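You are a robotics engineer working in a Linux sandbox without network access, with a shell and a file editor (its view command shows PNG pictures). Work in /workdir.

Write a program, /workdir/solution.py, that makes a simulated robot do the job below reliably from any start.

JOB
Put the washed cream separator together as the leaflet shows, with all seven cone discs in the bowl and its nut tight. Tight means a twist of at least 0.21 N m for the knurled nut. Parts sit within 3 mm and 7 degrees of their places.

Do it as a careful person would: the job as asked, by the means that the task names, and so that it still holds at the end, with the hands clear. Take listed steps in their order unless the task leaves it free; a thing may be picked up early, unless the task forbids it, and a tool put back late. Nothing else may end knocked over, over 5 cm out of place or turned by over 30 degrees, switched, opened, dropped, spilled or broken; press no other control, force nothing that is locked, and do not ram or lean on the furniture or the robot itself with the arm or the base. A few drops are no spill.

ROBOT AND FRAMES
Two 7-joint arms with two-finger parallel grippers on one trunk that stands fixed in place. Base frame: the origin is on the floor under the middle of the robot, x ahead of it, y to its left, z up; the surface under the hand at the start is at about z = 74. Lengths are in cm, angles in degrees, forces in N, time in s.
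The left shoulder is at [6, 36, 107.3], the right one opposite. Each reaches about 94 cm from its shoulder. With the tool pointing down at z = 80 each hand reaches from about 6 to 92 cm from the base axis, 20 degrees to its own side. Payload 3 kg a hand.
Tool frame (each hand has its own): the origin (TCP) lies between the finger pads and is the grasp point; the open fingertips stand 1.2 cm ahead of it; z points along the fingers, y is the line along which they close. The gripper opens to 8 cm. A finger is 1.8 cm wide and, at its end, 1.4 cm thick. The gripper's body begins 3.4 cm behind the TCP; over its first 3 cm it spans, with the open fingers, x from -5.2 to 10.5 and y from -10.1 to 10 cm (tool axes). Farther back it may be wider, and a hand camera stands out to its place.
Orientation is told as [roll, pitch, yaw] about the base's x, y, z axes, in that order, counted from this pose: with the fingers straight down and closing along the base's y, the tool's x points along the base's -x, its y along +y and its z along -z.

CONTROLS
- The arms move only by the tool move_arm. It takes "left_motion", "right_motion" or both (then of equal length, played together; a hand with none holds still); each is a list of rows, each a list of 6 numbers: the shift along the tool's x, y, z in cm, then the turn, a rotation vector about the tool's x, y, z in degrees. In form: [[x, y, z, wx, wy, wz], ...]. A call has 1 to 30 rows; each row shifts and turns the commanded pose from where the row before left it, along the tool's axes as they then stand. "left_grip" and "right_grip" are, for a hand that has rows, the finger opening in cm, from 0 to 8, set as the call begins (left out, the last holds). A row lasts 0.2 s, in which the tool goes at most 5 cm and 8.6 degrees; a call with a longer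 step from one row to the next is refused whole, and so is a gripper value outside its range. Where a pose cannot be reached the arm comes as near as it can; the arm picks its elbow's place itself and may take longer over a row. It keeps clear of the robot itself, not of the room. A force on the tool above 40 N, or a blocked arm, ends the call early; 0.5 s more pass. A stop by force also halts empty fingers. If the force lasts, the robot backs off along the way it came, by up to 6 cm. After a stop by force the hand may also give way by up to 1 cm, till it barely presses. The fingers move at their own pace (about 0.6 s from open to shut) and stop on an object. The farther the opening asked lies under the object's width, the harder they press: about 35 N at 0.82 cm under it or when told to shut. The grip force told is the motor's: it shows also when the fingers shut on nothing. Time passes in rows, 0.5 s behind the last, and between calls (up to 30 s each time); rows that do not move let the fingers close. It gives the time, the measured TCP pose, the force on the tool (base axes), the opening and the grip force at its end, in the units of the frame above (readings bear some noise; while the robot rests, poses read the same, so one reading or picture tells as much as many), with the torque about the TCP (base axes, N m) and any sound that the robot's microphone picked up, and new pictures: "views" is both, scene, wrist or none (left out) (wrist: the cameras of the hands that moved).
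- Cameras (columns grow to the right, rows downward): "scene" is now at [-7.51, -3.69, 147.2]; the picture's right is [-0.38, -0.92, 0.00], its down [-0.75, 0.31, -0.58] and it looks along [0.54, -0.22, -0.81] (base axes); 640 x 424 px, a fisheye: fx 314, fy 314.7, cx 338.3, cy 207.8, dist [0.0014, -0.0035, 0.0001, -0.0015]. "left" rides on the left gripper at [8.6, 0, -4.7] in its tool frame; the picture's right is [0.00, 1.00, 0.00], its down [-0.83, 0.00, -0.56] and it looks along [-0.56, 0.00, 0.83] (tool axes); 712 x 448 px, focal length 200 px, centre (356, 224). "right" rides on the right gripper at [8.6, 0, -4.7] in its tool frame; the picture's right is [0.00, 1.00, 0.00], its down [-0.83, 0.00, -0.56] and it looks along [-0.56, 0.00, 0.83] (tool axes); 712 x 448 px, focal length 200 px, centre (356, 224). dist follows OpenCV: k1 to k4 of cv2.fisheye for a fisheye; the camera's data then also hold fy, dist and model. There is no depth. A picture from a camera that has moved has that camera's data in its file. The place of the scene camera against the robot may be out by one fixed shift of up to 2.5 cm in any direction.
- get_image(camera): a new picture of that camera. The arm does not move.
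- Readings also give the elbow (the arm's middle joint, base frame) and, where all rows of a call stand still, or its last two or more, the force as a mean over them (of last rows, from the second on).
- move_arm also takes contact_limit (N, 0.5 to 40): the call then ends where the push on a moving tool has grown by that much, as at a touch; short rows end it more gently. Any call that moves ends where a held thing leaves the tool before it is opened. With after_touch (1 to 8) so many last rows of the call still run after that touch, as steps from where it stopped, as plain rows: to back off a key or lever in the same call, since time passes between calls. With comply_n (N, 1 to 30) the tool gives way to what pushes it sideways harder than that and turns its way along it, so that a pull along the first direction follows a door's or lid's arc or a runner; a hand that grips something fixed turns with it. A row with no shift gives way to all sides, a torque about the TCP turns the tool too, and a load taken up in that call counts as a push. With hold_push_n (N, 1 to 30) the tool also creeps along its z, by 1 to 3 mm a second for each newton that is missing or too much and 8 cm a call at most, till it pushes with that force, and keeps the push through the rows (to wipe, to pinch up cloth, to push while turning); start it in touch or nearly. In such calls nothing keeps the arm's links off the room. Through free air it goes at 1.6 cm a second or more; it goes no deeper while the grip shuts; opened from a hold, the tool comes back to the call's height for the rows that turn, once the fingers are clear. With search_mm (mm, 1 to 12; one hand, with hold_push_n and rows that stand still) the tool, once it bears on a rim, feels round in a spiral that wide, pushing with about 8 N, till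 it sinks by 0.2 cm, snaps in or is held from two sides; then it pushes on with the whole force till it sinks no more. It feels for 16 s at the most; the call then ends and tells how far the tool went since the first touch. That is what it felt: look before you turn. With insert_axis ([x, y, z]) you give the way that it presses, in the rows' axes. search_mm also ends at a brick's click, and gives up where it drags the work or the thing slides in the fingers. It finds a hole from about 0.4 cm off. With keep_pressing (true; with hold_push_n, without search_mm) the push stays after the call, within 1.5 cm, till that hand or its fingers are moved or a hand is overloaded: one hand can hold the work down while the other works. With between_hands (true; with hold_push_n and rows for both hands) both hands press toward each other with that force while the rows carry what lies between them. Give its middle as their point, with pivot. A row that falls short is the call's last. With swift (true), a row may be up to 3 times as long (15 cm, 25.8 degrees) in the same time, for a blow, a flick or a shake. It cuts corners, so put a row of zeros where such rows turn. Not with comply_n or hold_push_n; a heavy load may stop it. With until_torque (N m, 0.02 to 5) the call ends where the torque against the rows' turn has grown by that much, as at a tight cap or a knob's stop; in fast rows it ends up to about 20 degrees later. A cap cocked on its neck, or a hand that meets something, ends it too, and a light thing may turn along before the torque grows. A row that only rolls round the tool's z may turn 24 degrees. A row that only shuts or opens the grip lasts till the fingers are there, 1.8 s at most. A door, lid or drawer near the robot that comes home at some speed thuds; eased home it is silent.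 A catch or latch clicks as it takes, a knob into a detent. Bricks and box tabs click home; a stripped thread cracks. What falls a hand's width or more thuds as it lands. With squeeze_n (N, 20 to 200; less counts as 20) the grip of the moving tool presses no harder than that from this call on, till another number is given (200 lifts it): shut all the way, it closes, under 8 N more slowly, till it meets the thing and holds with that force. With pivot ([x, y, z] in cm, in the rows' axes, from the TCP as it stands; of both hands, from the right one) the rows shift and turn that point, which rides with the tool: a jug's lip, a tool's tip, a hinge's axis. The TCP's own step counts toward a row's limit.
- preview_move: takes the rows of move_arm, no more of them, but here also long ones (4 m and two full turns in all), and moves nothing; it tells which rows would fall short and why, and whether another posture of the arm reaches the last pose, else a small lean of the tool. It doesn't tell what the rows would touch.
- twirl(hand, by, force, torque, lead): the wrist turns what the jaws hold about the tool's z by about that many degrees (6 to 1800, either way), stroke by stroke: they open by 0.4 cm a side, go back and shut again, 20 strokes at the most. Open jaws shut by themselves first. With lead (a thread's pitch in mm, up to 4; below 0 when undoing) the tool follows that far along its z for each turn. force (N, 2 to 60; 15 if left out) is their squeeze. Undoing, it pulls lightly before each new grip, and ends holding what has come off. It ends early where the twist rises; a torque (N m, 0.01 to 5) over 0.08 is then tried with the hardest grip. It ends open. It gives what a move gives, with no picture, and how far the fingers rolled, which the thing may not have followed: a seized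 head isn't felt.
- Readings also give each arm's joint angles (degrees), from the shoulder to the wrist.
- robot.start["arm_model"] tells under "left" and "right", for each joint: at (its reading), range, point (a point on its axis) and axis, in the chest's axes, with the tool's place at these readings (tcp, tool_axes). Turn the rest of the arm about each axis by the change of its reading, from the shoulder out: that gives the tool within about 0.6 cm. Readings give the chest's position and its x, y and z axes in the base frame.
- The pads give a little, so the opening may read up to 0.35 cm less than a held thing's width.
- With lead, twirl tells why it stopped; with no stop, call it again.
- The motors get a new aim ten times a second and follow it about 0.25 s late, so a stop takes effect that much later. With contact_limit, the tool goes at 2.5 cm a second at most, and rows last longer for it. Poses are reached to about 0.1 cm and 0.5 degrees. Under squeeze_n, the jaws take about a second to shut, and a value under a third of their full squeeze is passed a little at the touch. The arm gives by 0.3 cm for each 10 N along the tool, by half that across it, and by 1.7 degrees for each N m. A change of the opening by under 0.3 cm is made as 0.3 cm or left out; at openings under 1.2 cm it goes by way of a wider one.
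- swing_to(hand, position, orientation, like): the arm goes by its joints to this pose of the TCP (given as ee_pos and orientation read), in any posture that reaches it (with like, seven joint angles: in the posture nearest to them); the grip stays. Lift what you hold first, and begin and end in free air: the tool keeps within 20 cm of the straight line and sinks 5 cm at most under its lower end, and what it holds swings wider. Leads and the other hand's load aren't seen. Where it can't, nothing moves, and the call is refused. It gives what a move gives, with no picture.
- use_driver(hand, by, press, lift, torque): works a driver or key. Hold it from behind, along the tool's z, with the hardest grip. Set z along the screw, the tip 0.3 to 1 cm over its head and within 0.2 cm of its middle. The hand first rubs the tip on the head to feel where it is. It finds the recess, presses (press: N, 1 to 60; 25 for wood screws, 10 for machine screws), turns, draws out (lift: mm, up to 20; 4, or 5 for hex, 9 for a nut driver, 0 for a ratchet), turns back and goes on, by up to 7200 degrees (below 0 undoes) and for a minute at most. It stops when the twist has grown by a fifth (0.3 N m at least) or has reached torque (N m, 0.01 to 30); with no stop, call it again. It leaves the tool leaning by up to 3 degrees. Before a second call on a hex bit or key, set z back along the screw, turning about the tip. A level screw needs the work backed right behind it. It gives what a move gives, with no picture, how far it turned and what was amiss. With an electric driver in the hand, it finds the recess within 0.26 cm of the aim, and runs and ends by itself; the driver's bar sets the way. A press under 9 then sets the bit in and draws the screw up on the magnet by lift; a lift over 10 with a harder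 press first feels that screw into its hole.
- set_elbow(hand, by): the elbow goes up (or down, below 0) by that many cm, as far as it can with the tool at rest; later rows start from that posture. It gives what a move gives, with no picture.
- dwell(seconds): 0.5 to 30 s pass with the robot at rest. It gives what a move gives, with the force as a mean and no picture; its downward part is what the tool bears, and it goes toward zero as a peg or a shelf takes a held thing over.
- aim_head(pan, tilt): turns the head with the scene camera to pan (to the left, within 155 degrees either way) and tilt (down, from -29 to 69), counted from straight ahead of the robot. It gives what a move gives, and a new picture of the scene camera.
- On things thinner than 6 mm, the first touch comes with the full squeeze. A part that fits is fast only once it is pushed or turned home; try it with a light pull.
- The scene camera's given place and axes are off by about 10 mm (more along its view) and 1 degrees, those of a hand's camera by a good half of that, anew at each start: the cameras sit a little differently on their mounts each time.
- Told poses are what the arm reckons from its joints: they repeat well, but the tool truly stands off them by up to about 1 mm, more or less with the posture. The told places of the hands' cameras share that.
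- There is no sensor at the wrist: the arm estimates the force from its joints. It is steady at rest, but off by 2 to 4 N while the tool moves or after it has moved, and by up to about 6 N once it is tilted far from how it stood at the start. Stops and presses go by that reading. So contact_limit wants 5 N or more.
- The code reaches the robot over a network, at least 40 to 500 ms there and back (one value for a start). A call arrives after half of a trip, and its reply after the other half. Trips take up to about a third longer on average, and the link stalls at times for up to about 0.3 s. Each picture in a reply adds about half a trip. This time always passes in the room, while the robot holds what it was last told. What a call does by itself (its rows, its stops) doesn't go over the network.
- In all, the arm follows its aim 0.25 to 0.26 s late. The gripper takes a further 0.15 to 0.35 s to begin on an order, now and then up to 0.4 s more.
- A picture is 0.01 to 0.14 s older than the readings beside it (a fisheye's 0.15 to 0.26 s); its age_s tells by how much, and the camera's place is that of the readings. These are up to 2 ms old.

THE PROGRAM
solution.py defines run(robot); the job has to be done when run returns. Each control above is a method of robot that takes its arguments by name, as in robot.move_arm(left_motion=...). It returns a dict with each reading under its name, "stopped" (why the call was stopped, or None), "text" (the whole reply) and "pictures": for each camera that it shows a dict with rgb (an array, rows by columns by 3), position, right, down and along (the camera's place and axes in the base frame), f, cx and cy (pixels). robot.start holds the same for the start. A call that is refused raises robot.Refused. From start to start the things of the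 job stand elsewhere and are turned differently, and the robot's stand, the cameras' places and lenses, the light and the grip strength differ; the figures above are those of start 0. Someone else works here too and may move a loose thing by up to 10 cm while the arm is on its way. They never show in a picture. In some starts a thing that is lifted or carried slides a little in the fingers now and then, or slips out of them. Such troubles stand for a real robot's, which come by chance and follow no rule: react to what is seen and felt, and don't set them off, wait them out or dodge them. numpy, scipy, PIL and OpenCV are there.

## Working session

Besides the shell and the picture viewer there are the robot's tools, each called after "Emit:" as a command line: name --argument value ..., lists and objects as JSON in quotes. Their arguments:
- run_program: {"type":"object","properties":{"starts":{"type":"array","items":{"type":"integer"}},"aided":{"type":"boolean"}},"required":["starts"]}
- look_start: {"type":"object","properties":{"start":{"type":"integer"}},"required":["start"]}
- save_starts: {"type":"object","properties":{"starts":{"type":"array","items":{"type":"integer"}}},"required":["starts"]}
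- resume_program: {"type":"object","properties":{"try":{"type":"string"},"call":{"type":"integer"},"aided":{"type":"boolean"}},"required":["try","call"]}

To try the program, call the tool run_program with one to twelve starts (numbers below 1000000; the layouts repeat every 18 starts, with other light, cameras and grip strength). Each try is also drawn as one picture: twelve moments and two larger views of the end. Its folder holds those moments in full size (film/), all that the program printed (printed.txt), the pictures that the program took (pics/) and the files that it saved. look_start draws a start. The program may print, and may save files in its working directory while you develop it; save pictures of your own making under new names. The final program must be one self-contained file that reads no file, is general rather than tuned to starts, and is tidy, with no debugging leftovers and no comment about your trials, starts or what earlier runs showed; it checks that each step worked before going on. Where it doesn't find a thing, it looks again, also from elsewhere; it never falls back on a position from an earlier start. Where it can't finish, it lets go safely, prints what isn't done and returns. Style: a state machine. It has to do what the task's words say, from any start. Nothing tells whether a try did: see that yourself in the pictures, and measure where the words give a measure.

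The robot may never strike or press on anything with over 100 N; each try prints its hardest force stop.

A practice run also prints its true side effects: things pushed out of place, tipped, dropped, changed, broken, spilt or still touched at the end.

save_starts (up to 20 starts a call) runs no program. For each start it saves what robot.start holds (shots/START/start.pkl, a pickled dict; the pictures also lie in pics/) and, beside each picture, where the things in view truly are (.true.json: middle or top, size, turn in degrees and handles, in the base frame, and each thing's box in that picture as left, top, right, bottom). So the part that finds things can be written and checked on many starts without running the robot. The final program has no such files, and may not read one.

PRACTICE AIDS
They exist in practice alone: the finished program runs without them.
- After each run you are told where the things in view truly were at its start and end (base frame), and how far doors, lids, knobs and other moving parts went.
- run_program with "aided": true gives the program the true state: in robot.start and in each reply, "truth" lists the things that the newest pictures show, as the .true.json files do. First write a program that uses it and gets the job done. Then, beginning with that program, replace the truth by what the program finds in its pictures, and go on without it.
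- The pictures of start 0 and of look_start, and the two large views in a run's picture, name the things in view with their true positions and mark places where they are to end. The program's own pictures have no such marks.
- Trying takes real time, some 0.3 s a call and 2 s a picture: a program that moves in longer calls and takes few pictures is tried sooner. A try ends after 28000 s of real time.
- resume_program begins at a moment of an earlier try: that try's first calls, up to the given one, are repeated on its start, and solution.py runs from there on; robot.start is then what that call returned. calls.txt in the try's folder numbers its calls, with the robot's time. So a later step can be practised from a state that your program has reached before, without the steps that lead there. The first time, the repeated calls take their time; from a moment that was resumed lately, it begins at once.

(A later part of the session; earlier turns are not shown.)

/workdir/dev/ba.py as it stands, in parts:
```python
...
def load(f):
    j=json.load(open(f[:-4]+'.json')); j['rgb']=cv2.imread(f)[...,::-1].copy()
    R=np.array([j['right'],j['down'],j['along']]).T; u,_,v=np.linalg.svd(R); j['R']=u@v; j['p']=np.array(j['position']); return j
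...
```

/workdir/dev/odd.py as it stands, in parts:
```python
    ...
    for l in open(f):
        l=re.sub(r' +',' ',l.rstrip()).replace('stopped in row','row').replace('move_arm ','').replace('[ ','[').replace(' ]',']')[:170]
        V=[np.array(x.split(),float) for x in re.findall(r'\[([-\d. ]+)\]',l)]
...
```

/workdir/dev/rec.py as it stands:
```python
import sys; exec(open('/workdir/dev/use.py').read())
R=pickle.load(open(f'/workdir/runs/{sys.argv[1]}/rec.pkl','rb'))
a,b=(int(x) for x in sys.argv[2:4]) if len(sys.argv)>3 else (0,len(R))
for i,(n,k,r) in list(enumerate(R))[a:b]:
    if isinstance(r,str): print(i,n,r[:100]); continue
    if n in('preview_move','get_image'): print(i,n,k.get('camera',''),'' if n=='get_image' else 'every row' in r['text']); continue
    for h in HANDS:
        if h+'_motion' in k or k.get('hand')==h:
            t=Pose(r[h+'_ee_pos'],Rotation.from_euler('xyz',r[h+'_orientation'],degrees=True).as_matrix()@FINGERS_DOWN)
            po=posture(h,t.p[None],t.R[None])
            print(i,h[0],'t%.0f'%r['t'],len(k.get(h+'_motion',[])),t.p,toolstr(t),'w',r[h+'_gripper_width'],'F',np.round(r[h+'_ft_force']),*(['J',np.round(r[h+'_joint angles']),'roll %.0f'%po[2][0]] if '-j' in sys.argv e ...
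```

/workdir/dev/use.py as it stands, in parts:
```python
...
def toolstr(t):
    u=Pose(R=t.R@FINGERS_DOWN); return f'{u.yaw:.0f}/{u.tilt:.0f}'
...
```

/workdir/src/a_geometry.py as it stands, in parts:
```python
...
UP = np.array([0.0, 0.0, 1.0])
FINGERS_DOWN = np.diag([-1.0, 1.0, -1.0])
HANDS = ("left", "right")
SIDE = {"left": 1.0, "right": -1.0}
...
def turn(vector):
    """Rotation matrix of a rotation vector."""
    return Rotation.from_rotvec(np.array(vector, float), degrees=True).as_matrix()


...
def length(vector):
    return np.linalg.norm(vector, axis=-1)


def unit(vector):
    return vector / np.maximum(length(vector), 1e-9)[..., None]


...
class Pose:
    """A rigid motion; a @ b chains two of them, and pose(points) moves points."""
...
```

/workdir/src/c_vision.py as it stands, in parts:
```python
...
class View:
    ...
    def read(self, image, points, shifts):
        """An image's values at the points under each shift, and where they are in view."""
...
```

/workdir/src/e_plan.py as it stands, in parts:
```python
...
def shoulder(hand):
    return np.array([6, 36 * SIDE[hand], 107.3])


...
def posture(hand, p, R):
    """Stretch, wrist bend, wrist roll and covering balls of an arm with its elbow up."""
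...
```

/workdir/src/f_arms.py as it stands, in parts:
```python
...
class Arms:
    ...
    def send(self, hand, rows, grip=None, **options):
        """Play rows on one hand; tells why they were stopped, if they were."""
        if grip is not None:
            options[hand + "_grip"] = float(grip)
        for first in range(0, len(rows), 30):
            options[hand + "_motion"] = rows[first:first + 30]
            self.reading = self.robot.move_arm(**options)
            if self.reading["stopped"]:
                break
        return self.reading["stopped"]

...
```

```bash
cd /workdir && S() { sed -E 's/ +/ /g; s/\[ /[/g; s/ \]/]/g; s/stopped in //; s/move_arm //; s/ t [0-9]+ real [0-9]+//' | cut -c1-165; }; echo == 1; sed -n '/LAY stopper/,/GIVEUP/p' runs/025_start1/log.txt | grep -v '>>' | S | head -24;  echo; sed -n '/LAY disc/,/GIVEUP/p' runs/025_start1/log.txt | grep -v 'judge' | S | head -14; echo == 3; sed -n '/LAY stopper/,/GIVEUP/p' runs/025_start3/log.txt | grep -v judge | S | head -20; echo == 10; sed -n '/LAY neck/,/GIVEUP/p' runs/025_start10/log.txt | grep -v judge | S | head -30
```

```text
== 1
LAY stopper 84 [74. 44.68 74.63]
 #35 refit stopper score 0.63 d [0.06 -0.1 -0.] rot [0. -0. 0.] 
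 #39 [68.56 29.32 82.15] w 1.65 row 1 (left hand): the arm was blocked (forearm on something outside) {'the left forearm leant on something, up to 16 N': ''}
 #40 refit_held stopper score 0.52 d [0.49 0.13 0.77] rot [-0.2 16.3 -0.2] 
 #42 refit_held stopper score 0.68 d [-0. 0.07 -0.02] rot [0. -0.3 0.1] 
 #44 refit_held stopper score 0.70 d [0.02 0.02 -0.01] rot [0. -0.1 0.] 
 preview left hand would fall short: row 3, 5, 7, 9, 11, 13, 15, 17, 19, 21, 23, 26 (row 3: joint 1, 6 at its end (1 is at the shoulder); short by 0.4 cm and 6.0 deg
 GIVEUP there is no free spot for the stopper

LAY disc 84 [41.28 47.78 76.66]
 #121 refit disc score 0.63 d [0.15 -0.15 0.] rot [-0. 0. 0.] err [0.13 -0.14 -0.04] truetilt 0
 #126 refit_held disc score 0.49 d [0.02 -0.02 0.01] rot [-0.7 -0.3 0.4] err [-0.01 -0.03 0.03] truetilt 84
 #128 [42.01 47.89 76.61] w 5.17 row 10 (left hand): TOUCH 
 foot -0.32 xy [0.09 -0.09]
 #129 [41.89 47.89 76.61] w 6.56 ed in row 1 (left hand): the force on the tool passed its limit at 40 N (the readings are from after the stop) 
 #130 [41.9 47.9 76.62] w 6.56 None {'heard': 'thud'}
 >> release -> find #132 w 6.56
 #149 anyhow disc 3 at [69.57 22.71 79.3] -> [70.2 21.06 79.38] tilt 110 score 0.13 err [17.1 3.46 2.38] truetilt 0
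 preview right hand would fall short: row 22, 23 (row 22: the arm would meet the other arm; short by 2.5 cm and 1.0 degrees; no clear posture reaches the last pose f
 preview right hand would fall short: row 21, 22, 23 (row 21: the arm would meet the other arm; short by 2.8 cm and 1.0 degrees; no clear posture reaches the last po
 preview right hand would fall short: row 24 (row 24: the arm would meet the other arm; short by 4.4 cm and 2.0 degrees; another posture of the arm reaches the last 
 preview right hand would fall short: row 21, 22, 23, 24 (row 21: the arm would meet the other arm; short by 0.8 cm and 0.0 degrees; no clear posture reaches the las
 preview right hand would fall short: row 22, 23 (row 22: the arm would meet the other arm; short by 4.3 cm and 4.0 degrees; no clear posture reaches the last pose f
== 3
LAY stopper 84 [68.46 44.5 74.71]
 #34 refit stopper score 0.46 d [-0.05 0.09 0.] rot [0. -0. -0.] 
 #38 [63.31 29.26 82.21] w 1.67 row 1 (left hand): the arm was blocked (forearm on something outside) {'the left forearm leant on something, up to 35 N': ''}
 #39 refit_held stopper score 0.74 d [0.14 -0.1 0.17] rot [-0. 3.1 -0.1] 
 #41 refit_held stopper score 0.78 d [-0.03 0. -0.02] rot [0. 0.1 0.] 
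 #43 refit_held stopper score 0.80 d [0.01 0.01 0.] rot [0. 0.1 0.] 
 >> carry -> put_down #44 w 1.65
 >> put_down -> carry #45 w 1.65
 #46 refit_held stopper score 0.78 d [-0.06 -0.05 -0.02] rot [0. 0.1 -0.] 
 #49 [63.45 28.92 83.46] w 1.65 row 6 (left hand): TOUCH 
 #52 [63.61 28.95 83.45] w 1.65 row 5 (left hand): TOUCH 
 #55 [63.36 28.89 83.47] w 1.65 row 6 (left hand): TOUCH 
 #58 [63.39 28.99 83.46] w 1.65 row 6 (left hand): TOUCH 
 #61 [63.58 28.81 83.48] w 1.65 row 5 (left hand): TOUCH 
 #64 [63.63 29.15 83.43] w 1.65 row 5 (left hand): TOUCH 
 #67 [63.23 28.8 83.46] w 1.65 row 5 (left hand): TOUCH 
 #70 [63.51 29.15 83.46] w 1.65 row 6 (left hand): TOUCH 
 #73 [63.64 28.91 83.47] w 1.65 row 5 (left hand): TOUCH 
 #76 [63.31 28.94 83.46] w 1.65 row 6 (left hand): TOUCH 
 #79 [63.4 28.76 83.47] w 1.65 row 5 (left hand): TOUCH 
== 10
LAY neck 84 [55.24 41.75 76.67]
 #379 [38.18 7.25 84.49] w 6.53 None {'hardest press of base, trunk or arm so far': '36 N'}
 #380 refit neck score 0.60 d [0.35 -0.3 -0.01] rot [0. 0. 0.1] err [0.03 0.02 0.02] truetilt 0
 #381 [38.52 7.01 79.52] w 6.53 None {'hardest press of base, trunk or arm so far': '36 N'}
 #382 [38.53 6.94 76.62] w 6.53 None {'hardest press of base, trunk or arm so far': '36 N'}
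 #383 [38.54 6.93 76.63] w 5.30 None {'hardest press of base, trunk or arm so far': '36 N'}
 #384 [55.23 42.14 79.73] w 5.30 None {'hardest press of base, trunk or arm so far': '36 N'}
 #385 refit_held neck score 0.80 d [-0.19 0.06 0.28] rot [-0.2 -0.3 -0.1] err [0.12 -0.24 0.03] truetilt 84
 #386 [55.07 42.45 79.72] w 5.30 None {'hardest press of base, trunk or arm so far': '36 N'}
 #387 [54.99 42.53 77.3] w 5.30 row 10 (left hand): TOUCH {'hardest press of base, trunk or arm so far': '36 N'}
 foot -0.00 xy [-0.03 0.05]
 #388 [54.99 42.52 77.3] w 6.60 None {'hardest press of base, trunk or arm so far': '36 N'}
 #389 [54.97 42.48 83.28] w 6.60 None {'hardest press of base, trunk or arm so far': '36 N'}
 >> release -> find #390 w 6.60
 #391 [51.88 34.13 95.99] w 8.00 None {'hardest press of base, trunk or arm so far': '36 N'}
 #394 [47.06 40.79 96.1] w 8.00 None {'hardest press of base, trunk or arm so far': '36 N'}
 #397 [48.67 46.88 96.05] w 8.00 None {'hardest press of base, trunk or arm so far': '36 N'}
 #400 [53.77 44.81 87.67] w 8.00 None {'hardest press of base, trunk or arm so far': '36 N'}
 #403 [51.89 46.66 87.59] w 8.00 None {'hardest press of base, trunk or arm so far': '36 N'}
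 #406 [52.27 48.76 87.57] w 8.00 None {'hardest press of base, trunk or arm so far': '36 N'}
 #407 anyhow neck 3 at [54.53 47.31 75.8] -> [53.91 47.26 75.34] tilt 179 score 0.73 err [0.01 -0.24 0.04] truetilt 180
STEP 0 neck try 1 #409 left across [53.91 47.27 76.64] -67/59 -60/34 cost 14.74 ASIDE [52.25 44.13 76.69]
 #409 [54.17 46.74 84.82] w 6.50 None {'hardest press of base, trunk or arm so far': '36 N'}
 #411 [55.45 47.39 81.72] w 6.50 None {'hardest press of base, trunk or arm so far': '36 N'}
 #412 refit neck score 0.73 d [-0.15 0.11 -0.09] rot [0.2 2.2 -0.] err [-0.13 -0.13 -0.06] truetilt 180
 #413 [54.1 46.89 79.64] w 6.50 None {'hardest press of base, trunk or arm so far': '36 N'}
 #414 [54.11 46.88 77.52] w 6.50 row 6 (left hand): TOUCH {'hardest press of base, trunk or arm so far': '36 N'}
 #415 [54.12 46.83 77.59] w 6.50 row 2 (left hand): TOUCH {'hardest press of base, trunk or arm so far': '36 N'}
 #416 [54.16 46.75 85.49] w 6.50 None {'hardest press of base, trunk or arm so far': '36 N'}
 >> grasp -> choose #417 w 6.50
```

```bash
cd /workdir && S() { sed -E "s/\{'hardest[^}]*\}/H/; s/ +/ /g; s/\[ /[/g; s/ \]/]/g; s/stopped in //; s/move_arm //; s/ t [0-9]+ real [0-9]+//" | grep -v 'None H' | cut -c1-185; }; grep -n -m3 -B4 "leant\|hardest" runs/025_start10/log.txt | S | head -12; echo; sed -n '/#417/,/GIVEUP/p' runs/025_start10/log.txt | S | head; grep -l "leant\|hardest" runs/*/log.txt; python3 - <<'EOF'
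exec(open('/workdir/dev/use.py').read())
for n,cs in (('025_start1',(38,39,41,43)),('025_start3',(37,38,40,42))):
    R=pickle.load(open(f'/workdir/runs/{n}/rec.pkl','rb'))
    for c in cs:
        r=R[c][2]; h='left'; t=Pose(r[h+'_ee_pos'],Rotation.from_euler('xyz',r[h+'_orientation'],degrees=True).as_matrix()@FINGERS_DOWN); po=posture(h,t.p[None],t.R[None])
        print(n,c,t.p,toolstr(t),'z',t.R[:,2],'J',r['left_joint angles'],'elbow',r['left_elbow'],'model wrist',po[3][0,0,:3],'bend',po[1],'roll',po[2],(r['stopped'] or '')[:40])
EOF
```

```text
1-survey drive [50.97 -7. 73.98] 0.08 [0.21 -0.17 -0.07 -0.23 0.3 0.14] [0.15 -0.17 -0.59 -0.47 -0.44 0.83]
2-LAY stopper 84 [62.42 33.27 74.62]
3- #35 refit stopper score 0.63 d [0.23 0.08 -0.] rot [0. -0. -0.] 
4: #39 [63. 25.44 82.28] w 1.65 row 1 (left hand): the arm was blocked (forearm on something outside) {'the left forearm leant on something, up to 42 N': '', 'hardest press of base, tru
5- #40 refit_held stopper score 0.58 d [0. 0.08 0.03] rot [-0.1 0.6 -0.1] 
6: #41 [63.03 25.62 82.43] w 1.65 row 1 (left hand): the arm was blocked (forearm on something outside) {'the left forearm leant on something, up to 24 N': '', 'hardest press of base, t
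7- #42 refit_held stopper score 0.63 d [-0.02 0.06 0.05] rot [0. 1.4 0.2] 
8: #43 [63.03 25.65 82.62] w 1.65 row 1 (left hand): the arm was blocked (forearm on something outside) {'the left forearm leant on something, up to 19 N': '', 'hardest press of base, t

 >> grasp -> choose #417 w 6.50
 preview left hand would fall short: row 21, 22, 23, 24, 25, 26, 27, 28, 29, 30 (row 21: joint 6, 7 at its end (1 is at the shoulder); short by 0.2 cm and 6.0 degrees; another posture o
 preview left hand would fall short: row 20, 21, 22, 23, 24, 25, 26, 27, 28, 29, 30 (row 20: joint 6, 7 at its end (1 is at the shoulder); short by 0.4 cm and 6.0 degrees; another postu
 preview left hand would fall short: row 20, 21, 23, 24, 25, 26, 27, 28, 29, 30 (row 20: joint 1, 7 at its end (1 is at the shoulder); short by 0.4 cm and 12.0 degrees; another posture 
 preview left hand would fall short: row 20, 21, 22, 23, 24, 25, 26, 27, 28, 29, 30 (row 20: joint 1, 5 at its end (1 is at the shoulder); short by 0.7 cm and 12.0 degrees; another post
STEP 0 neck try 2 #422 left across [53.81 47.38 76.55] -113/55 -75/31 cost 7.40 ASIDE [56.57 38.26 76.7]
 #425 refit neck score 0.84 d [0.09 0.1 0.07] rot [0.4 -0.5 -0.] err [-0.04 -0.03 0.02] truetilt 180
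 #429 [53.57 47.21 77.25] w 5.30 row 1 (left hand): the arm was blocked (forearm on something outside) {'the left forearm leant on something, up to 49 N': '', 'hardest press of base, tr
 #430 [53.63 47.4 77.42] w 5.30 row 1 (left hand): the arm was blocked (forearm on something outside) {'the left forearm leant on something, up to 27 N': '', 'hardest press of base, tru
 #431 [53.62 47.53 77.57] w 5.30 row 1 (left hand): the arm was blocked (forearm on something outside) {'the left forearm leant on something, up to 21 N': '', 'hardest press of base, tr
runs/025_start1/log.txt
runs/025_start10/log.txt
runs/025_start13/log.txt
runs/025_start3/log.txt
runs/025_start4/log.txt
025_start1 38 [68.52 29.22 82.  ] -150/72 z [ 0.82  0.47 -0.31] J [-95.5, -95.9, 109.0, 127.8, -10.1, -16.9, -67.3] elbow [16.81, 5.7, 101.41] model wrist [52.22 23.29 96.32] bend [56.4] roll [-19.94] 
025_start1 39 [68.56 29.32 82.15] -150/72 z [ 0.82  0.47 -0.31] J [-96.1, -94.3, 111.2, 128.1, -0.8, -17.0, -76.9] elbow [17.0, 5.69, 101.91] model wrist [52.25 23.41 96.46] bend [56.27] roll [-19.96] stopped in row 1 (left hand): the arm wa
025_start1 41 [69.73 42.82 85.13] -92/32 z [ 0.52 -0.04 -0.85] J [-164.1, -45.5, 139.9, 102.6, -95.3, -33.0, 8.2] elbow [33.38, 33.69, 124.89] model wrist [51.68 41.19 98.45] bend [15.59] roll [-107.63] 
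025_start1 43 [69.61 42.77 85.11] -91/32 z [ 0.52 -0.03 -0.85] J [-163.6, -45.3, 139.7, 103.2, -94.9, -32.5, 8.5] elbow [33.31, 33.49, 125.1] model wrist [51.51 41.17 98.37] bend [15.64] roll [-105.56] 
025_start3 37 [63.27 29.12 81.97] -143/68 z [ 0.74  0.56 -0.37] J [-89.9, -85.7, 109.7, 134.5, -24.6, -8.8, -57.4] elbow [13.72, 4.31, 106.9] model wrist [48.57 21.81 97.34] bend [57.48] roll [-21.4] 
025_start3 38 [63.31 29.26 82.21] -143/68 z [ 0.73  0.57 -0.37] J [-89.9, -85.3, 115.1, 135.8, 5.6, -9.3, -84.4] elbow [13.38, 4.2, 106.38] model wrist [48.6  21.95 97.57] bend [57.36] roll [-21.67] stopped in row 1 (left hand): the arm wa
025_start3 40 [65.   43.91 85.17] -92/22 z [ 0.38  0.03 -0.93] J [-163.7, -42.5, 141.4, 100.4, -123.3, -32.8, 33.1] elbow [32.5, 33.59, 126.3] model wrist [ 49.12  42.53 101.04] bend [2.85] roll [-97.35] 
025_start3 42 [64.9  43.94 85.06] -91/22 z [ 0.37  0.03 -0.93] J [-163.5, -42.5, 141.2, 100.7, -123.1, -32.5, 33.3] elbow [32.5, 33.59, 126.3] model wrist [ 48.99  43.02 100.93] bend [2.57] roll [-93.48] 
```

```bash
cd /workdir && cat > dev/arm_data.py <<'EOF'
exec(open('/workdir/dev/use.py').read())
D=[]
for f in sorted(glob.glob('/workdir/runs/02[1235-9]_*/rec.pkl')):
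    R=pickle.load(open(f,'rb')); M=R[0][2]['arm_model']
    for c,(n,k,r) in enumerate(R):
        if isinstance(r,str) or n!='move_arm': continue
        for h in HANDS:
            if h+'_motion' not in k: continue
            t=Pose(r[h+'_ee_pos'],Rotation.from_euler('xyz',r[h+'_orientation'],degrees=True).as_matrix()@FINGERS_DOWN); J=r[h+'_joint angles']; T=Pose(r['chest position']); P=[]; A=[]
            for j,q in zip(M[h]['joints'],J):
                P.append(T(j['point'])); A.append(T.R@j['axis']); T=T@Pose(j['point'],turn(np.array(j['axis'])*(q-j['at'])))@Pose(-np.array(j['point']))
            D.append(dict(run=f.split('/')[-2],c=c,h=h,p=t.p,R=t.R,J=np.array(J),P=np.array(P),A=np.array(A),hit=any('leant' in x for x in r),e=length(T(M[h]['tcp'])-t.p)))
pickle.dump(D,open('/tmp/arm.pkl','wb')); print(len(D),max(d['e'] for d in D),[j['range'] for j in M['left']['joints']])
EOF
python3 dev/arm_data.py; cat > /tmp/a.py <<'EOF'
exec(open('/workdir/dev/use.py').read())
D=pickle.load(open('/tmp/arm.pkl','rb')); rows=[]; last=None
for d in D:
    st,b,ro,B=posture(d['h'],d['p'][None],d['R'][None]); w=B[0,0,:3]; hinge=(B[0,1,:3]-w)/7; el=unit(np.cross(UP,shoulder(d['h'])-w)); tw=np.degrees(np.arccos(np.clip(hinge@el,-1,1))); tilt=np.degrees(np.arccos(-d['R'][2,2].clip(-1,1)))
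    rows.append((tw,tilt,length(w-d['P'][5]),w[2]-d['P'][5][2],b[0]))
    if d['hit'] and last!=(d['run'],d['c']//20): last=(d['run'],d['c']//20); print(d['run'],d['c'],d['p'],'z',d['R'][:,2],'tilt %.0f tw %.0f bend %.0f'%(tilt,tw,b[0]),'J',d['J'].round(),'elbow',d['P'][3].round(),'wrist',d['P'][5].round(),'model',w.round())
rows=np.array(rows)
for a,b in zip([0,20,40,50,60,70,80,90,110],[20,40,50,60,70,80,90,110,181]):
    s=rows[(rows[:,0]>=a)&(rows[:,0]<b)]
    if len(s): print('twist',a,b,len(s),'max tilt %.0f'%s[:,1].max(),'wrist err',np.percentile(s[:,2],[50,95,100]),'lower by',np.percentile(s[:,3],[50,100]))
EOF
python3 /tmp/a.py
```

```text
Traceback (most recent call last):
  File "/workdir/dev/arm_data.py", line 10, in <module>
    for j,q in zip(M[h]['joints'],J):
                   ~~~~^^^^^^^^^^
KeyError: 'joints'
Traceback (most recent call last):
  File "/tmp/a.py", line 2, in <module>
    D=pickle.load(open('/tmp/arm.pkl','rb')); rows=[]; last=None
                  ~~~~^^^^^^^^^^^^^^^^^^^^^
FileNotFoundError: [Errno 2] No such file or directory: '/tmp/arm.pkl'
```

```bash
cd /workdir && python3 - <<'EOF'
import pickle
M=pickle.load(open('/workdir/runs/025_start1/rec.pkl','rb'))[0][2]['arm_model']['left']
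print({k:(type(v).__name__,len(v)) for k,v in M.items()},M.get('range'))
EOF
sed -i "s/for j,q in zip(M\[h\]\['joints'\],J):/for j,q in zip([{a:M[h][a][i] for a in('at','point','axis')} for i in range(7)],J):/; s/,\[j\['range'\] for j in M\['left'\]\['joints'\]\]//" dev/arm_data.py; python3 dev/arm_data.py && python3 /tmp/a.py
```

```text
{'at': ('list', 7), 'range': ('list', 7), 'point': ('list', 7), 'axis': ('list', 7), 'slides': ('list', 7), 'tcp': ('list', 3), 'tool_axes': ('list', 3)} [[-164.0, 164.0], [-99.0, 99.0], [-164.0, 164.0], [6.0, 174.0], [-164.0, 164.0], [-33.0, 179.0], [-209.0, 119.0]]
8082 0.17801062974495938
025_start1 39 [68.56 29.32 82.15] z [ 0.82  0.47 -0.31] tilt 72 tw 126 bend 56 J [-96. -94. 111. 128.  -1. -17. -77.] elbow [ 17.   6. 102.] wrist [48. 27. 91.] model [52. 23. 96.]
025_start10 39 [63.   25.44 82.28] z [ 0.8   0.47 -0.37] tilt 68 tw 119 bend 56 J [-87. -86. 115. 136.   7. -14. -86.] elbow [ 12.   4. 106.] wrist [42. 23. 91.] model [48. 20. 98.]
025_start10 41 [63.03 25.62 82.43] z [ 0.8   0.47 -0.37] tilt 68 tw 119 bend 56 J [-87. -86. 116. 137.   8. -15. -87.] elbow [ 12.   4. 106.] wrist [42. 24. 91.] model [48. 20. 98.]
025_start10 429 [53.57 47.21 77.25] z [ 0.3   0.77 -0.57] tilt 56 tw 101 bend 51 J [-108.  -71.  123.  144.   10.   -3.  -87.] elbow [ 22.   8. 113.] wrist [39. 35. 89.] model [47. 37. 96.]
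025_start13 94 [68.98 -5.9  84.19] z [ 0.94 -0.12 -0.31] tilt 72 tw 127 bend 50 J [-86. -94. 106. 116. -11. -17. -73.] elbow [ 12.  -4. 103.] wrist [ 49. -12.  93.] model [51. -8. 98.]
025_start13 105 [66.67 31.3  85.62] z [ 0.19 -0.49 -0.85] tilt 32 tw 56 bend 36 J [-65.  58.  64. 120. -41.  29. -50.] elbow [ 25.  59. 121.] wrist [ 55.  43. 100.] model [ 56.  36. 105.]
025_start3 38 [63.31 29.26 82.21] z [ 0.73  0.57 -0.37] tilt 68 tw 114 bend 57 J [-90. -85. 115. 136.   6.  -9. -84.] elbow [ 13.   4. 106.] wrist [43. 25. 91.] model [49. 22. 98.]
025_start4 39 [78.85 18.01 82.1 ] z [ 0.92  0.25 -0.3 ] tilt 72 tw 132 bend 45 J [-107.  -98.  105.  103.   -6.  -17.  -76.] elbow [ 22.   9. 101.] wrist [58. 21. 90.] model [61. 17. 96.]
025_start4 196 [81.48 30.24 85.72] z [ 0.76  0.58 -0.3 ] tilt 73 tw 112 bend 51 J [-113.  -95.  108.  100.   26.    2. -106.] elbow [ 26.  10. 102.] wrist [60. 24. 90.] model [64. 24. 99.]
twist 0 20 7064 max tilt 72 wrist err [ 2.49  6.73 15.95] lower by [0.   3.16]
twist 20 40 216 max tilt 59 wrist err [ 2.31  8.99 15.19] lower by [0.13 4.86]
twist 40 50 77 max tilt 56 wrist err [2.19 8.71 9.07] lower by [0.5  5.53]
twist 50 60 96 max tilt 61 wrist err [ 5.01 10.62 12.21] lower by [1.98 5.66]
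twist 60 70 75 max tilt 58 wrist err [ 0.78 10.45 17.  ] lower by [-0.03  5.73]
twist 70 80 84 max tilt 57 wrist err [ 6.18 11.24 13.86] lower by [3.4  8.79]
twist 80 90 73 max tilt 72 wrist err [11.67 14.06 14.82] lower by [6.93 9.62]
twist 90 110 135 max tilt 73 wrist err [ 1.96 10.1  16.58] lower by [ 1.32 14.29]
twist 110 181 262 max tilt 73 wrist err [ 6.78  9.63 10.18] lower by [4.6  9.24]
```

```bash
cd /workdir && cat >> /tmp/a.py <<'EOF'
print()
import collections
C=collections.defaultdict(list)
for d,r in zip(D,rows):
    if r[0]>60 and d['run'][:3] in('021','023'): C[d['run'],d['c']//25].append((r[0],r[1],d['p'][2],r[3]))
for k,v in C.items(): v=np.array(v); print(k,len(v),'tw %.0f tilt %.0f zmin %.0f lower %.1f'%(v[:,0].max(),v[:,1].max(),v[:,2].min(),v[:,3].max()))
E=np.array([(d['P'][3][1]*SIDE[d['h']],d['P'][3][2],d['P'][3][0]) for d in D if d['run'][:3] in('021','023')]); print(np.percentile(E,[0,1,50,99,100],axis=0))
EOF
python3 /tmp/a.py | tail -n +19; python3 dev/rec.py 025_start13 86 108 -j | grep -v "get_image\|preview" | cut -c1-150
```

```text
('021_start45', 1) 3 tw 64 tilt 23 zmin 76 lower -0.3
('023_start51', 10) 3 tw 76 tilt 16 zmin 77 lower -0.0
('023_start51', 15) 4 tw 77 tilt 46 zmin 79 lower 3.9
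('023_start51', 16) 21 tw 80 tilt 53 zmin 76 lower 8.8
('023_start57', 1) 3 tw 72 tilt 23 zmin 76 lower 2.6
('023_start64', 11) 3 tw 69 tilt 54 zmin 78 lower 0.3
('023_start64', 12) 6 tw 108 tilt 54 zmin 76 lower 0.0
[[  4.13 105.32 -16.14]
 [  7.01 110.36 -14.61]
 [ 29.87 127.92  27.15]
 [ 53.97 139.14  37.44]
 [ 65.06 139.96  38.64]]
86 l t181 26 [ 32.16  32.21 108.07] -0/0 w 3.21 F [ 1. -0. -1.] J [-17. -60.  22. 162.  19.  77. -11.] roll 8  
88 r t188 30 [66.61 -8.78 90.58] 161/67 w 4.99 F [-2. -2. -3.] J [-85. -78. 105. 127. -14. -21. -74.] roll 20 {'right_grip': 5.0} 
89 r t189 4 [68.98 -6.2  89.37] 173/72 w 4.99 F [-3. -2. -2.] J [-86. -87. 103. 119. -14. -18. -77.] roll 30 {'right_grip': 5.0} 
91 r t192 7 [68.76 -7.74 86.47] 172/72 w 4.99 F [-1. -1. -1.] J [-86. -92. 105. 120. -12. -20. -74.] roll 26 {'contact_limit': 7.0} 
93 r t194 6 [69.01 -6.1  84.52] 172/72 w 4.99 F [-2. -2. -1.] J [-86. -94. 106. 116. -11. -17. -73.] roll 26 {'contact_limit': 7.0} 
94 r t195 6 [68.98 -5.9  84.19] 173/72 w 4.99 F [ 0. -2. -2.] J [-86. -94. 106. 116. -11. -17. -73.] roll 26 {'contact_limit': 7.0} d pose is now the 
95 r t196 6 [68.95 -5.78 84.27] 173/72 w 4.99 F [-1. -3. -3.] J [-86. -95. 106. 116. -11. -17. -72.] roll 26 {'contact_limit': 7.0} d pose is now the 
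96 r t197 5 [69.01 -5.97 92.19] 173/72 w 4.99 F [-1. -2. -2.] J [-85. -84. 102. 120. -18. -18. -77.] roll 33  
97 r t205 30 [ 34.42 -43.4  106.88] 11/5 w 4.99 F [ 0.  2. -2.] J [-27. -53.  11. 163.  11.  65. -35.] roll 26  
98 r t206 4 [ 32.04 -45.92 107.92] 0/0 w 4.99 F [-0.  1. -2.] J [-32. -53.  10. 161.   9.  72. -29.] roll 21  
100 l t211 17 [49.92 -2.5  84.63] -67/44 w 6.51 F [ 2. -2. -1.] J [ 17.  60.  44.  75. -43. 106.  -1.] roll -17 {'left_grip': 6.5} 
102 l t214 10 [50.05 -2.39 79.8 ] -68/44 w 6.51 F [ 2. -2. -0.] J [ 18.  64.  43.  74. -46. 103.   0.] roll -16 {'contact_limit': 7.0} 
103 l t216 7 [50.   -2.43 76.6 ] -68/44 w 6.51 F [ 1. -2. -0.] J [ 19.  68.  41.  72. -46. 101.  -0.] roll -16 {'contact_limit': 7.0} 
104 l t217 1 [49.98 -2.46 76.61] -68/44 w 5.24 F [ 2. -2.  0.] J [ 19.  68.  41.  72. -46. 101.  -0.] roll -16 {'squeeze_n': 25, 'left_grip': 0.0} 
105 l t222 22 [66.67 31.3  85.62] -68/32 w 5.24 F [-1.  1. -1.] J [-65.  58.  64. 120. -41.  29. -50.] roll -114  d pose is now the measured one
107 l t225 6 [67.16 32.61 79.55] -68/33 w 5.24 F [-1.  2. -0.] J [-62.  64.  57. 117. -43.  24. -54.] roll -123  
```

```bash
cd /workdir; wc -l src/*.py; cat build.sh; cat src/a_geometry.py src/b_shapes.py
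```

```text
   128 src/a_geometry.py
   194 src/b_shapes.py
   331 src/c_vision.py
   354 src/d_scene.py
   351 src/e_plan.py
   183 src/f_arms.py
   561 src/g_job.py
  2102 total
#!/bin/bash
cd /workdir; cat src/[a-z]_*.py > solution.py; [ "$1" = final ] || cat dev/hook.py $2 >> solution.py; python3 -c "import solution"
"""Put the cream separator together with two arms and their hand cameras.

The parts are bodies of revolution.  They are found by matching their outlines with the
edges and colours in the hand cameras' pictures, and the same fit calibrates the cameras.
A state machine takes each part through looking, gripping, measuring it in the fingers,
seating it by touch and checking it by sight.  Lengths are in cm, angles in degrees.
"""
import contextlib
import copy
import itertools
from collections import namedtuple

import cv2
import numpy as np
from scipy.spatial import cKDTree
from scipy.spatial.transform import Rotation

cv2.setNumThreads(1)

# ---------------------------------------------------------------------------- geometry

TABLE = 74.0
UP = np.array([0.0, 0.0, 1.0])
FINGERS_DOWN = np.diag([-1.0, 1.0, -1.0])
HANDS = ("left", "right")
SIDE = {"left": 1.0, "right": -1.0}
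OTHER = {"left": "right", "right": "left"}


def turn(vector):
    """Rotation matrix of a rotation vector."""
    return Rotation.from_rotvec(np.array(vector, float), degrees=True).as_matrix()


def turn_vector(matrix):
    """Rotation vector of a rotation matrix."""
    return Rotation.from_matrix(matrix).as_rotvec(degrees=True)


def spin(yaw):
    """Rotation matrix (or matrices) about z."""
    return turn(np.multiply.outer(yaw, UP))


def heading(yaw):
    """Level unit vector (or vectors) of a yaw angle."""
    angle = np.radians(yaw)
    return np.stack([np.cos(angle), np.sin(angle), 0 * angle], -1)


def bearing(vector):
    """Yaw angle of a vector (or vectors)."""
    return np.degrees(np.arctan2(vector[..., 1], vector[..., 0]))


def wrap(angle, period=360.0):
    return (angle + period / 2) % period - period / 2


def length(vector):
    return np.linalg.norm(vector, axis=-1)


def unit(vector):
    return vector / np.maximum(length(vector), 1e-9)[..., None]


def lean(axis):
    """Rotation vector of the shortest turn from straight up to a unit axis."""
    across = np.cross(UP, axis) + [1e-8, 0, 0]
    return unit(across) * np.degrees(np.arctan2(length(across), axis[..., 2]))[..., None]


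def tilted(tilts):
    """Rotation matrices that lean by each of the tilts, to all sides."""
    return [turn(tilt * heading(yaw)) for tilt in tilts
            for yaw in np.linspace(0, 360, 1 + int(22 * np.sin(np.radians(tilt))), endpoint=False)]


def lattice(*axes):
    """All combinations of the values along each axis, one to a row."""
    return np.stack(np.meshgrid(*axes, indexing="ij"), -1).reshape(-1, len(axes)).astype(float)


def span(half, step):
    """Evenly spaced values on both sides of zero."""
    count = int(round(half / step))
    return np.arange(-count, count + 1) * step


class Pose:
    """A rigid motion; a @ b chains two of them, and pose(points) moves points."""

    def __init__(self, p=(0, 0, 0), R=np.eye(3)):
        self.p = np.array(p, float)
        self.R = np.array(R, float)

    def __matmul__(self, other):
        return Pose(self(other.p), self.R @ other.R)

    def __call__(self, points):
        return np.asarray(points) @ self.R.T + self.p

    def local(self, points):
        return (np.asarray(points) - self.p) @ self.R

    def inverse(self):
        return Pose(-self.p @ self.R, self.R.T)

    def shifted(self, shift):
        return Pose(self.p + shift, self.R)

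    def at_height(self, z):
        return Pose([self.p[0], self.p[1], z], self.R)

    def is_near(self, other, distance, angle):
        return (length(self.p - other.p) < distance
                and length(turn_vector(self.R.T @ other.R)) < angle)

    @property
    def tilt(self):
        return float(length(lean(self.R[:, 2])))

    @property
    def yaw(self):
        return float(bearing(turn(-lean(self.R[:, 2])) @ self.R[:, 0]))


# ---------------------------------------------------------------------------- the parts

RIM = True
ALL_ROUND = (0, 0, 0)


class Shape:
    """A body of revolution, given by its closed (r, z) outline, with extra straight edges.

    Corners marked RIM show as circles in a picture.  A straight edge is given by its ends
    and the side from which it can be seen.  The origin is the middle of the foot.
    """

    GAP = 0.3

    def __init__(self, colour, outline, lines=()):
        self.colour = colour
        self.outline = np.array([corner[:2] for corner in outline], float)
        self.radius, self.height = self.outline.max(0)
        self.sides = list(zip(self.outline, np.roll(self.outline, -1, 0)))
        edges = [self.circle(*corner[:2], self.GAP) for corner in outline if len(corner) > 2]
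        facing = [ALL_ROUND] * len(edges) + [line[2] for line in lines]
        edges += [self.line(*np.array(line[:2], float), self.GAP) for line in lines]
        self.edges = np.vstack(edges)
        self.facing = np.repeat(facing, [len(edge) for edge in edges], 0)
        self.skin = np.vstack([self.band(a, b) for a, b in self.sides
                               if a[0] + b[0] > 0 and length(b - a) > 0.45])

    def band(self, a, b):
        """Points round the middle of one side of the outline, with their normals."""
        points, tangents = np.hsplit(self.circle(*(a + b) / 2, self.radius / 4), 2)
        dr, dz = unit(b - a)
        return np.hstack([points, dz * np.cross(tangents, UP) - dr * UP])

    @staticmethod
    def circle(r, z, gap):
        yaws = np.linspace(0, 360, int(np.clip(2 * np.pi * r / gap, 16, 90)), endpoint=False)
        return np.hstack([r * heading(yaws) + z * UP, heading(yaws + 90)])

    @staticmethod
    def line(a, b, gap):
        count = max(1, int(length(b - a) / gap))
        share = (np.arange(count)[:, None] + 0.5) / count
        return np.hstack([a + share * (b - a), np.tile(unit(b - a), (count, 1))])

    def lowest(self, pose):
        """The body's lowest point."""
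        way = -unit(pose.R[2] * [1, 1, 0])
        corners = pose(self.outline @ np.array([way, UP]))
        return corners[corners[:, 2].argmin()]

    def resting(self, R, height=0.0):
        """The body's pose on a level surface, in an attitude and with its middle over the origin."""
        pose = Pose(-R[:, 2] * self.height / 2, R)
        return pose.shifted((height - self.lowest(pose)[2]) * UP)

    def distance(self, points):
        """Distance from each of the points (in the body's own frame) to its surface."""
        sides = np.roll(self.outline, -1, 0) - self.outline
        gaps = np.c_[length(points[:, :2]), points[:, 2]][:, None] - self.outline
        shares = np.clip((gaps * sides).sum(2) / (sides * sides).sum(1), 0, 1)
        return length(gaps - shares[..., None] * sides).min(1)

    def hides(self, points, eye):
        """Which of the points this body hides from the eye (all in its own frame)."""
        ray = unit(eye - points)
        start = self.outline
        dr, dz = (np.roll(start, -1, 0) - start).T
        dz = np.where(abs(dz) < 1e-3, 1e-3, dz)
        r0 = start[:, 0] + dr / dz * (points[:, 2:] - start[:, 1])
        growth = dr / dz * ray[:, 2:]
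        a = (ray[:, :2] ** 2).sum(1, keepdims=True) - growth ** 2
        a = np.where(abs(a) < 1e-12, 1e-12, a)
        b = (points[:, :2] * ray[:, :2]).sum(1, keepdims=True) - r0 * growth
        c = (points[:, :2] ** 2).sum(1, keepdims=True) - r0 ** 2
        square = b * b - a * c
        root = np.sqrt(np.maximum(square, 0))
        hidden = np.zeros(len(points), bool)
        for distance in ((-b - root) / a, (-b + root) / a):
            share = (points[:, 2:] + distance * ray[:, 2:] - start[:, 1]) / dz
            hidden |= ((square > 0) & (distance > 0.12) & (share >= 0) & (share <= 1)).any(1)
        return hidden

    def visible_skin(self, eye):
        """Points of the surface that face the eye squarely enough to show their colour."""
        points, normals = np.hsplit(self.skin, 2)
        points = points[(unit(eye - points) * normals).sum(1) > 0.4]
        return points[~self.hides(points, eye)]

    def visible_edges(self, eye):
        """Points and tangents of the rims, edges and silhouettes that the eye sees."""
        edges = [self.edges[((eye - self.edges[:, :3]) * self.facing).sum(1) >= 0]]
        distance, yaw = max(length(eye[:2]), 1e-6), bearing(eye)
        for (r0, z0), (r1, z1) in self.sides:
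            if z1 - z0 < 0.35 or r0 + r1 == 0:
                continue
            cosine = (r0 + (r1 - r0) / (z1 - z0) * (eye[2] - z0)) / distance
            if abs(cosine) < 0.9:
                for way in heading(yaw + np.degrees(np.arccos(cosine)) * np.array([-1, 1])):
                    edges.append(self.line((r0 + 0.003) * way + z0 * UP,
                                           (r1 + 0.003) * way + z1 * UP,
                                           self.GAP * length(eye) / distance))
        edges = np.vstack(edges)
        edges = edges[~self.hides(edges[:, :3], eye)]
        return edges[:, :3], edges[:, 3:]


def wire_shape(colour, lines, skin):
    """A shape that has only straight edges, and some points of its surface with their normals."""
    shape = Shape(colour, [(0, 0), (0.5, 0), (0, 0.1)], lines)
    shape.skin = skin
    return shape


def leaflet():
    """The leaflet, which leans back from the middle of its lower edge."""
    left, right, rise = np.array([[0, 21.05, 0.47], [0, -21.05, 0.47], [15, 0, 26]])
    ends = [(left, right), (left, left + rise), (right, right + rise), (left + rise, right + rise)]
    return wire_shape("pale", [(a, b, ALL_ROUND) for a, b in ends],
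                      lattice([1], span(19, 1), [2.2], [-0.87], [0], [0.5]))


def plate(x, y, top):
    """Edges of a rectangular plate."""
    corners = np.array([(x, y, 0), (-x, y, 0), (-x, -y, 0), (x, -y, 0)])
    sides = list(zip(corners, np.roll(corners, 1, 0)))
    return ([(a + top * UP, b + top * UP, ALL_ROUND) for a, b in sides]
            + [(a, b, unit(a + b) - 0.3 * UP) for a, b in sides])


def channel(top):
    """Edges of a spout's channel, which slopes away along x."""
    end, low = top - 0.52, top - 1.83
    lines = [((5, y, top), (10.37, y, end), ALL_ROUND) for y in (-0.9, -0.63, 0.63, 0.9)]
    for y in (-0.9, 0.9):
        lines += [((5, y, top - 1.3), (10.37, y, low), (0, y, -0.15)),
                  ((10.37, y, end), (10.37, y, low), (0, y, -0.15))]
    return lines + [((10.37, -0.9, low), (10.37, 0.9, low), (1, 0, 0)),
                    ((10.37, -0.6, low + 0.3), (10.37, 0.6, low + 0.3), (1, 0, 0))]


SKIRT = [(5.1, 0.8), (5.1, 0), (5.39, 0, RIM), (5.39, 0.98, RIM), (5, 0.98)]
SHAPES = {
    "leaflet": leaflet(),
    "drive": Shape("pale", [(0, 0.6), (5.71, 0.6), (4.79, 4.38), (4.88, 4.9), (5, 4.9),
                            (5, 6.5, RIM), (4.49, 6.6, RIM), (4.49, 5.65, RIM), (0.92, 5.7),
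                            (0.91, 6, RIM), (0, 6)], plate(6.2, 6.6, 0.6)),
    "base": Shape("pale", [(0, 0), (1.2, 0), (1.2, 0.7), (3.25, 0.71, RIM), (3.28, 1.38, RIM),
                           (2.43, 1.38), (2.43, 1.68, RIM), (1.18, 3.34, RIM), (0.8, 3.34),
                           (0.8, 8.9), (0.6, 9.2, RIM), (0, 9.2)]),
    "ring": Shape("orange", [(3, 0, RIM), (3, 0.5, RIM), (2.5, 0.5, RIM), (2.5, 0, RIM)]),
    "disc": Shape("pale", [(2.5, 0), (2.7, 0.22, RIM), (1.23, 1.72, RIM), (0.86, 1.7, RIM)]),
    "neck": Shape("yellow", [(2.5, 0), (2.7, 0.2, RIM), (1.24, 1.71, RIM), (1.24, 2.61, RIM),
                             (0.86, 2.6, RIM), (0.86, 1.7)]),
    "hood": Shape("pale", [(3.19, 0, RIM), (3.19, 3.41, RIM), (1.69, 4.91, RIM),
                           (1.69, 6.11, RIM), (0.87, 6.11, RIM), (0.87, 5.6), (2.9, 3.3),
                           (2.9, 0, RIM)]),
    "nut": Shape("yellow", [(1.36, 0, RIM), (1.36, 1.2, RIM), (0.83, 1.2, RIM), (0.83, 0)]),
    "milk": Shape("blue", SKIRT + [(5, 5.6, RIM), (4.69, 5.69, RIM), (4.69, 1), (3.8, 1),
                                   (3.75, 3.24), (3.66, 3.24, RIM), (3.66, 0.8)], channel(3.75)),
    "cream": Shape("yellow", SKIRT + [(4.97, 4.39, RIM), (4.69, 4.41, RIM), (4.69, 1), (3.7, 1),
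                                      (2.6, 3.16), (2.42, 3.16, RIM), (3.6, 0.8)], channel(3.1)),
    "chamber": Shape("pale", SKIRT + [(4.98, 3.33, RIM), (4.69, 3.43, RIM), (4.69, 1.01, RIM),
                                      (0.57, 1.05, RIM), (0.57, 0.7)]),
    "float": Shape("red", [(0, 0), (2.3, 0), (2.5, 0.2, RIM), (2.5, 1.4, RIM), (2.3, 1.6, RIM),
                           (0, 1.6)]),
    "vat": Shape("pale", [(5.1, 0.8), (5.1, 0), (5.42, 0, RIM), (5.22, 0.91, RIM),
                          (6.92, 3.55, RIM), (6.9, 6.19, RIM), (6.61, 6.21, RIM), (6.6, 3.7),
                          (4.89, 1.06, RIM), (1, 1.1), (1, 2.36, RIM), (0.6, 2.37, RIM),
                          (0.6, 0.7)]),
    "stopper": Shape("black", [(0, 0), (0.5, 0.1, RIM), (0.58, 1.55), (0.8, 1.6, RIM),
                               (0.8, 1.85, RIM), (0.4, 2.35), (0.4, 5.75), (0.85, 5.8, RIM),
                               (0.85, 7.45, RIM), (0, 7.6)]),
}
CHANNELS = {kind: wire_shape(SHAPES[kind].colour, channel(top),
                             lattice(np.arange(6.5, 10, 0.5), [0], [top - 0.8], [0], [0], [1]))
            for kind, top in (("milk", 3.75), ("cream", 3.1))}

# The leaflet's steps, each with the height over the table at which the part's foot is set.
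STEPS = ([("base", 6.0), ("ring", 7.4)] + [("disc", 8.05 + 0.4 * i) for i in range(7)]
         + [("neck", 10.85), ("hood", 7.9), ("nut", 14.85), ("milk", 5.9), ("cream", 10.9),
            ("chamber", 14.6), ("float", 15.7), ("vat", 17.3), ("stopper", 18.2)])
SPOUT_YAW = {"milk": 135.0, "cream": -135.0}
RACK_HEIGHT = {"ring": 1.9, "disc": 2.1, "neck": 2.1, "stopper": 1.1}
FALLEN_TILTS = {"base": (108,), "disc": (39, 180), "neck": (39, 135), "hood": (90, 180),
                "stopper": (90,)}
THREADED = ("ring", "disc", "neck")
CASINGS = ("milk", "cream", "chamber", "vat")
REVERSIBLE = ("ring", "nut", "float")
BOARD = 1.0
WALL_TOP = 300.0
POST_TOP = TABLE + 15.2
```

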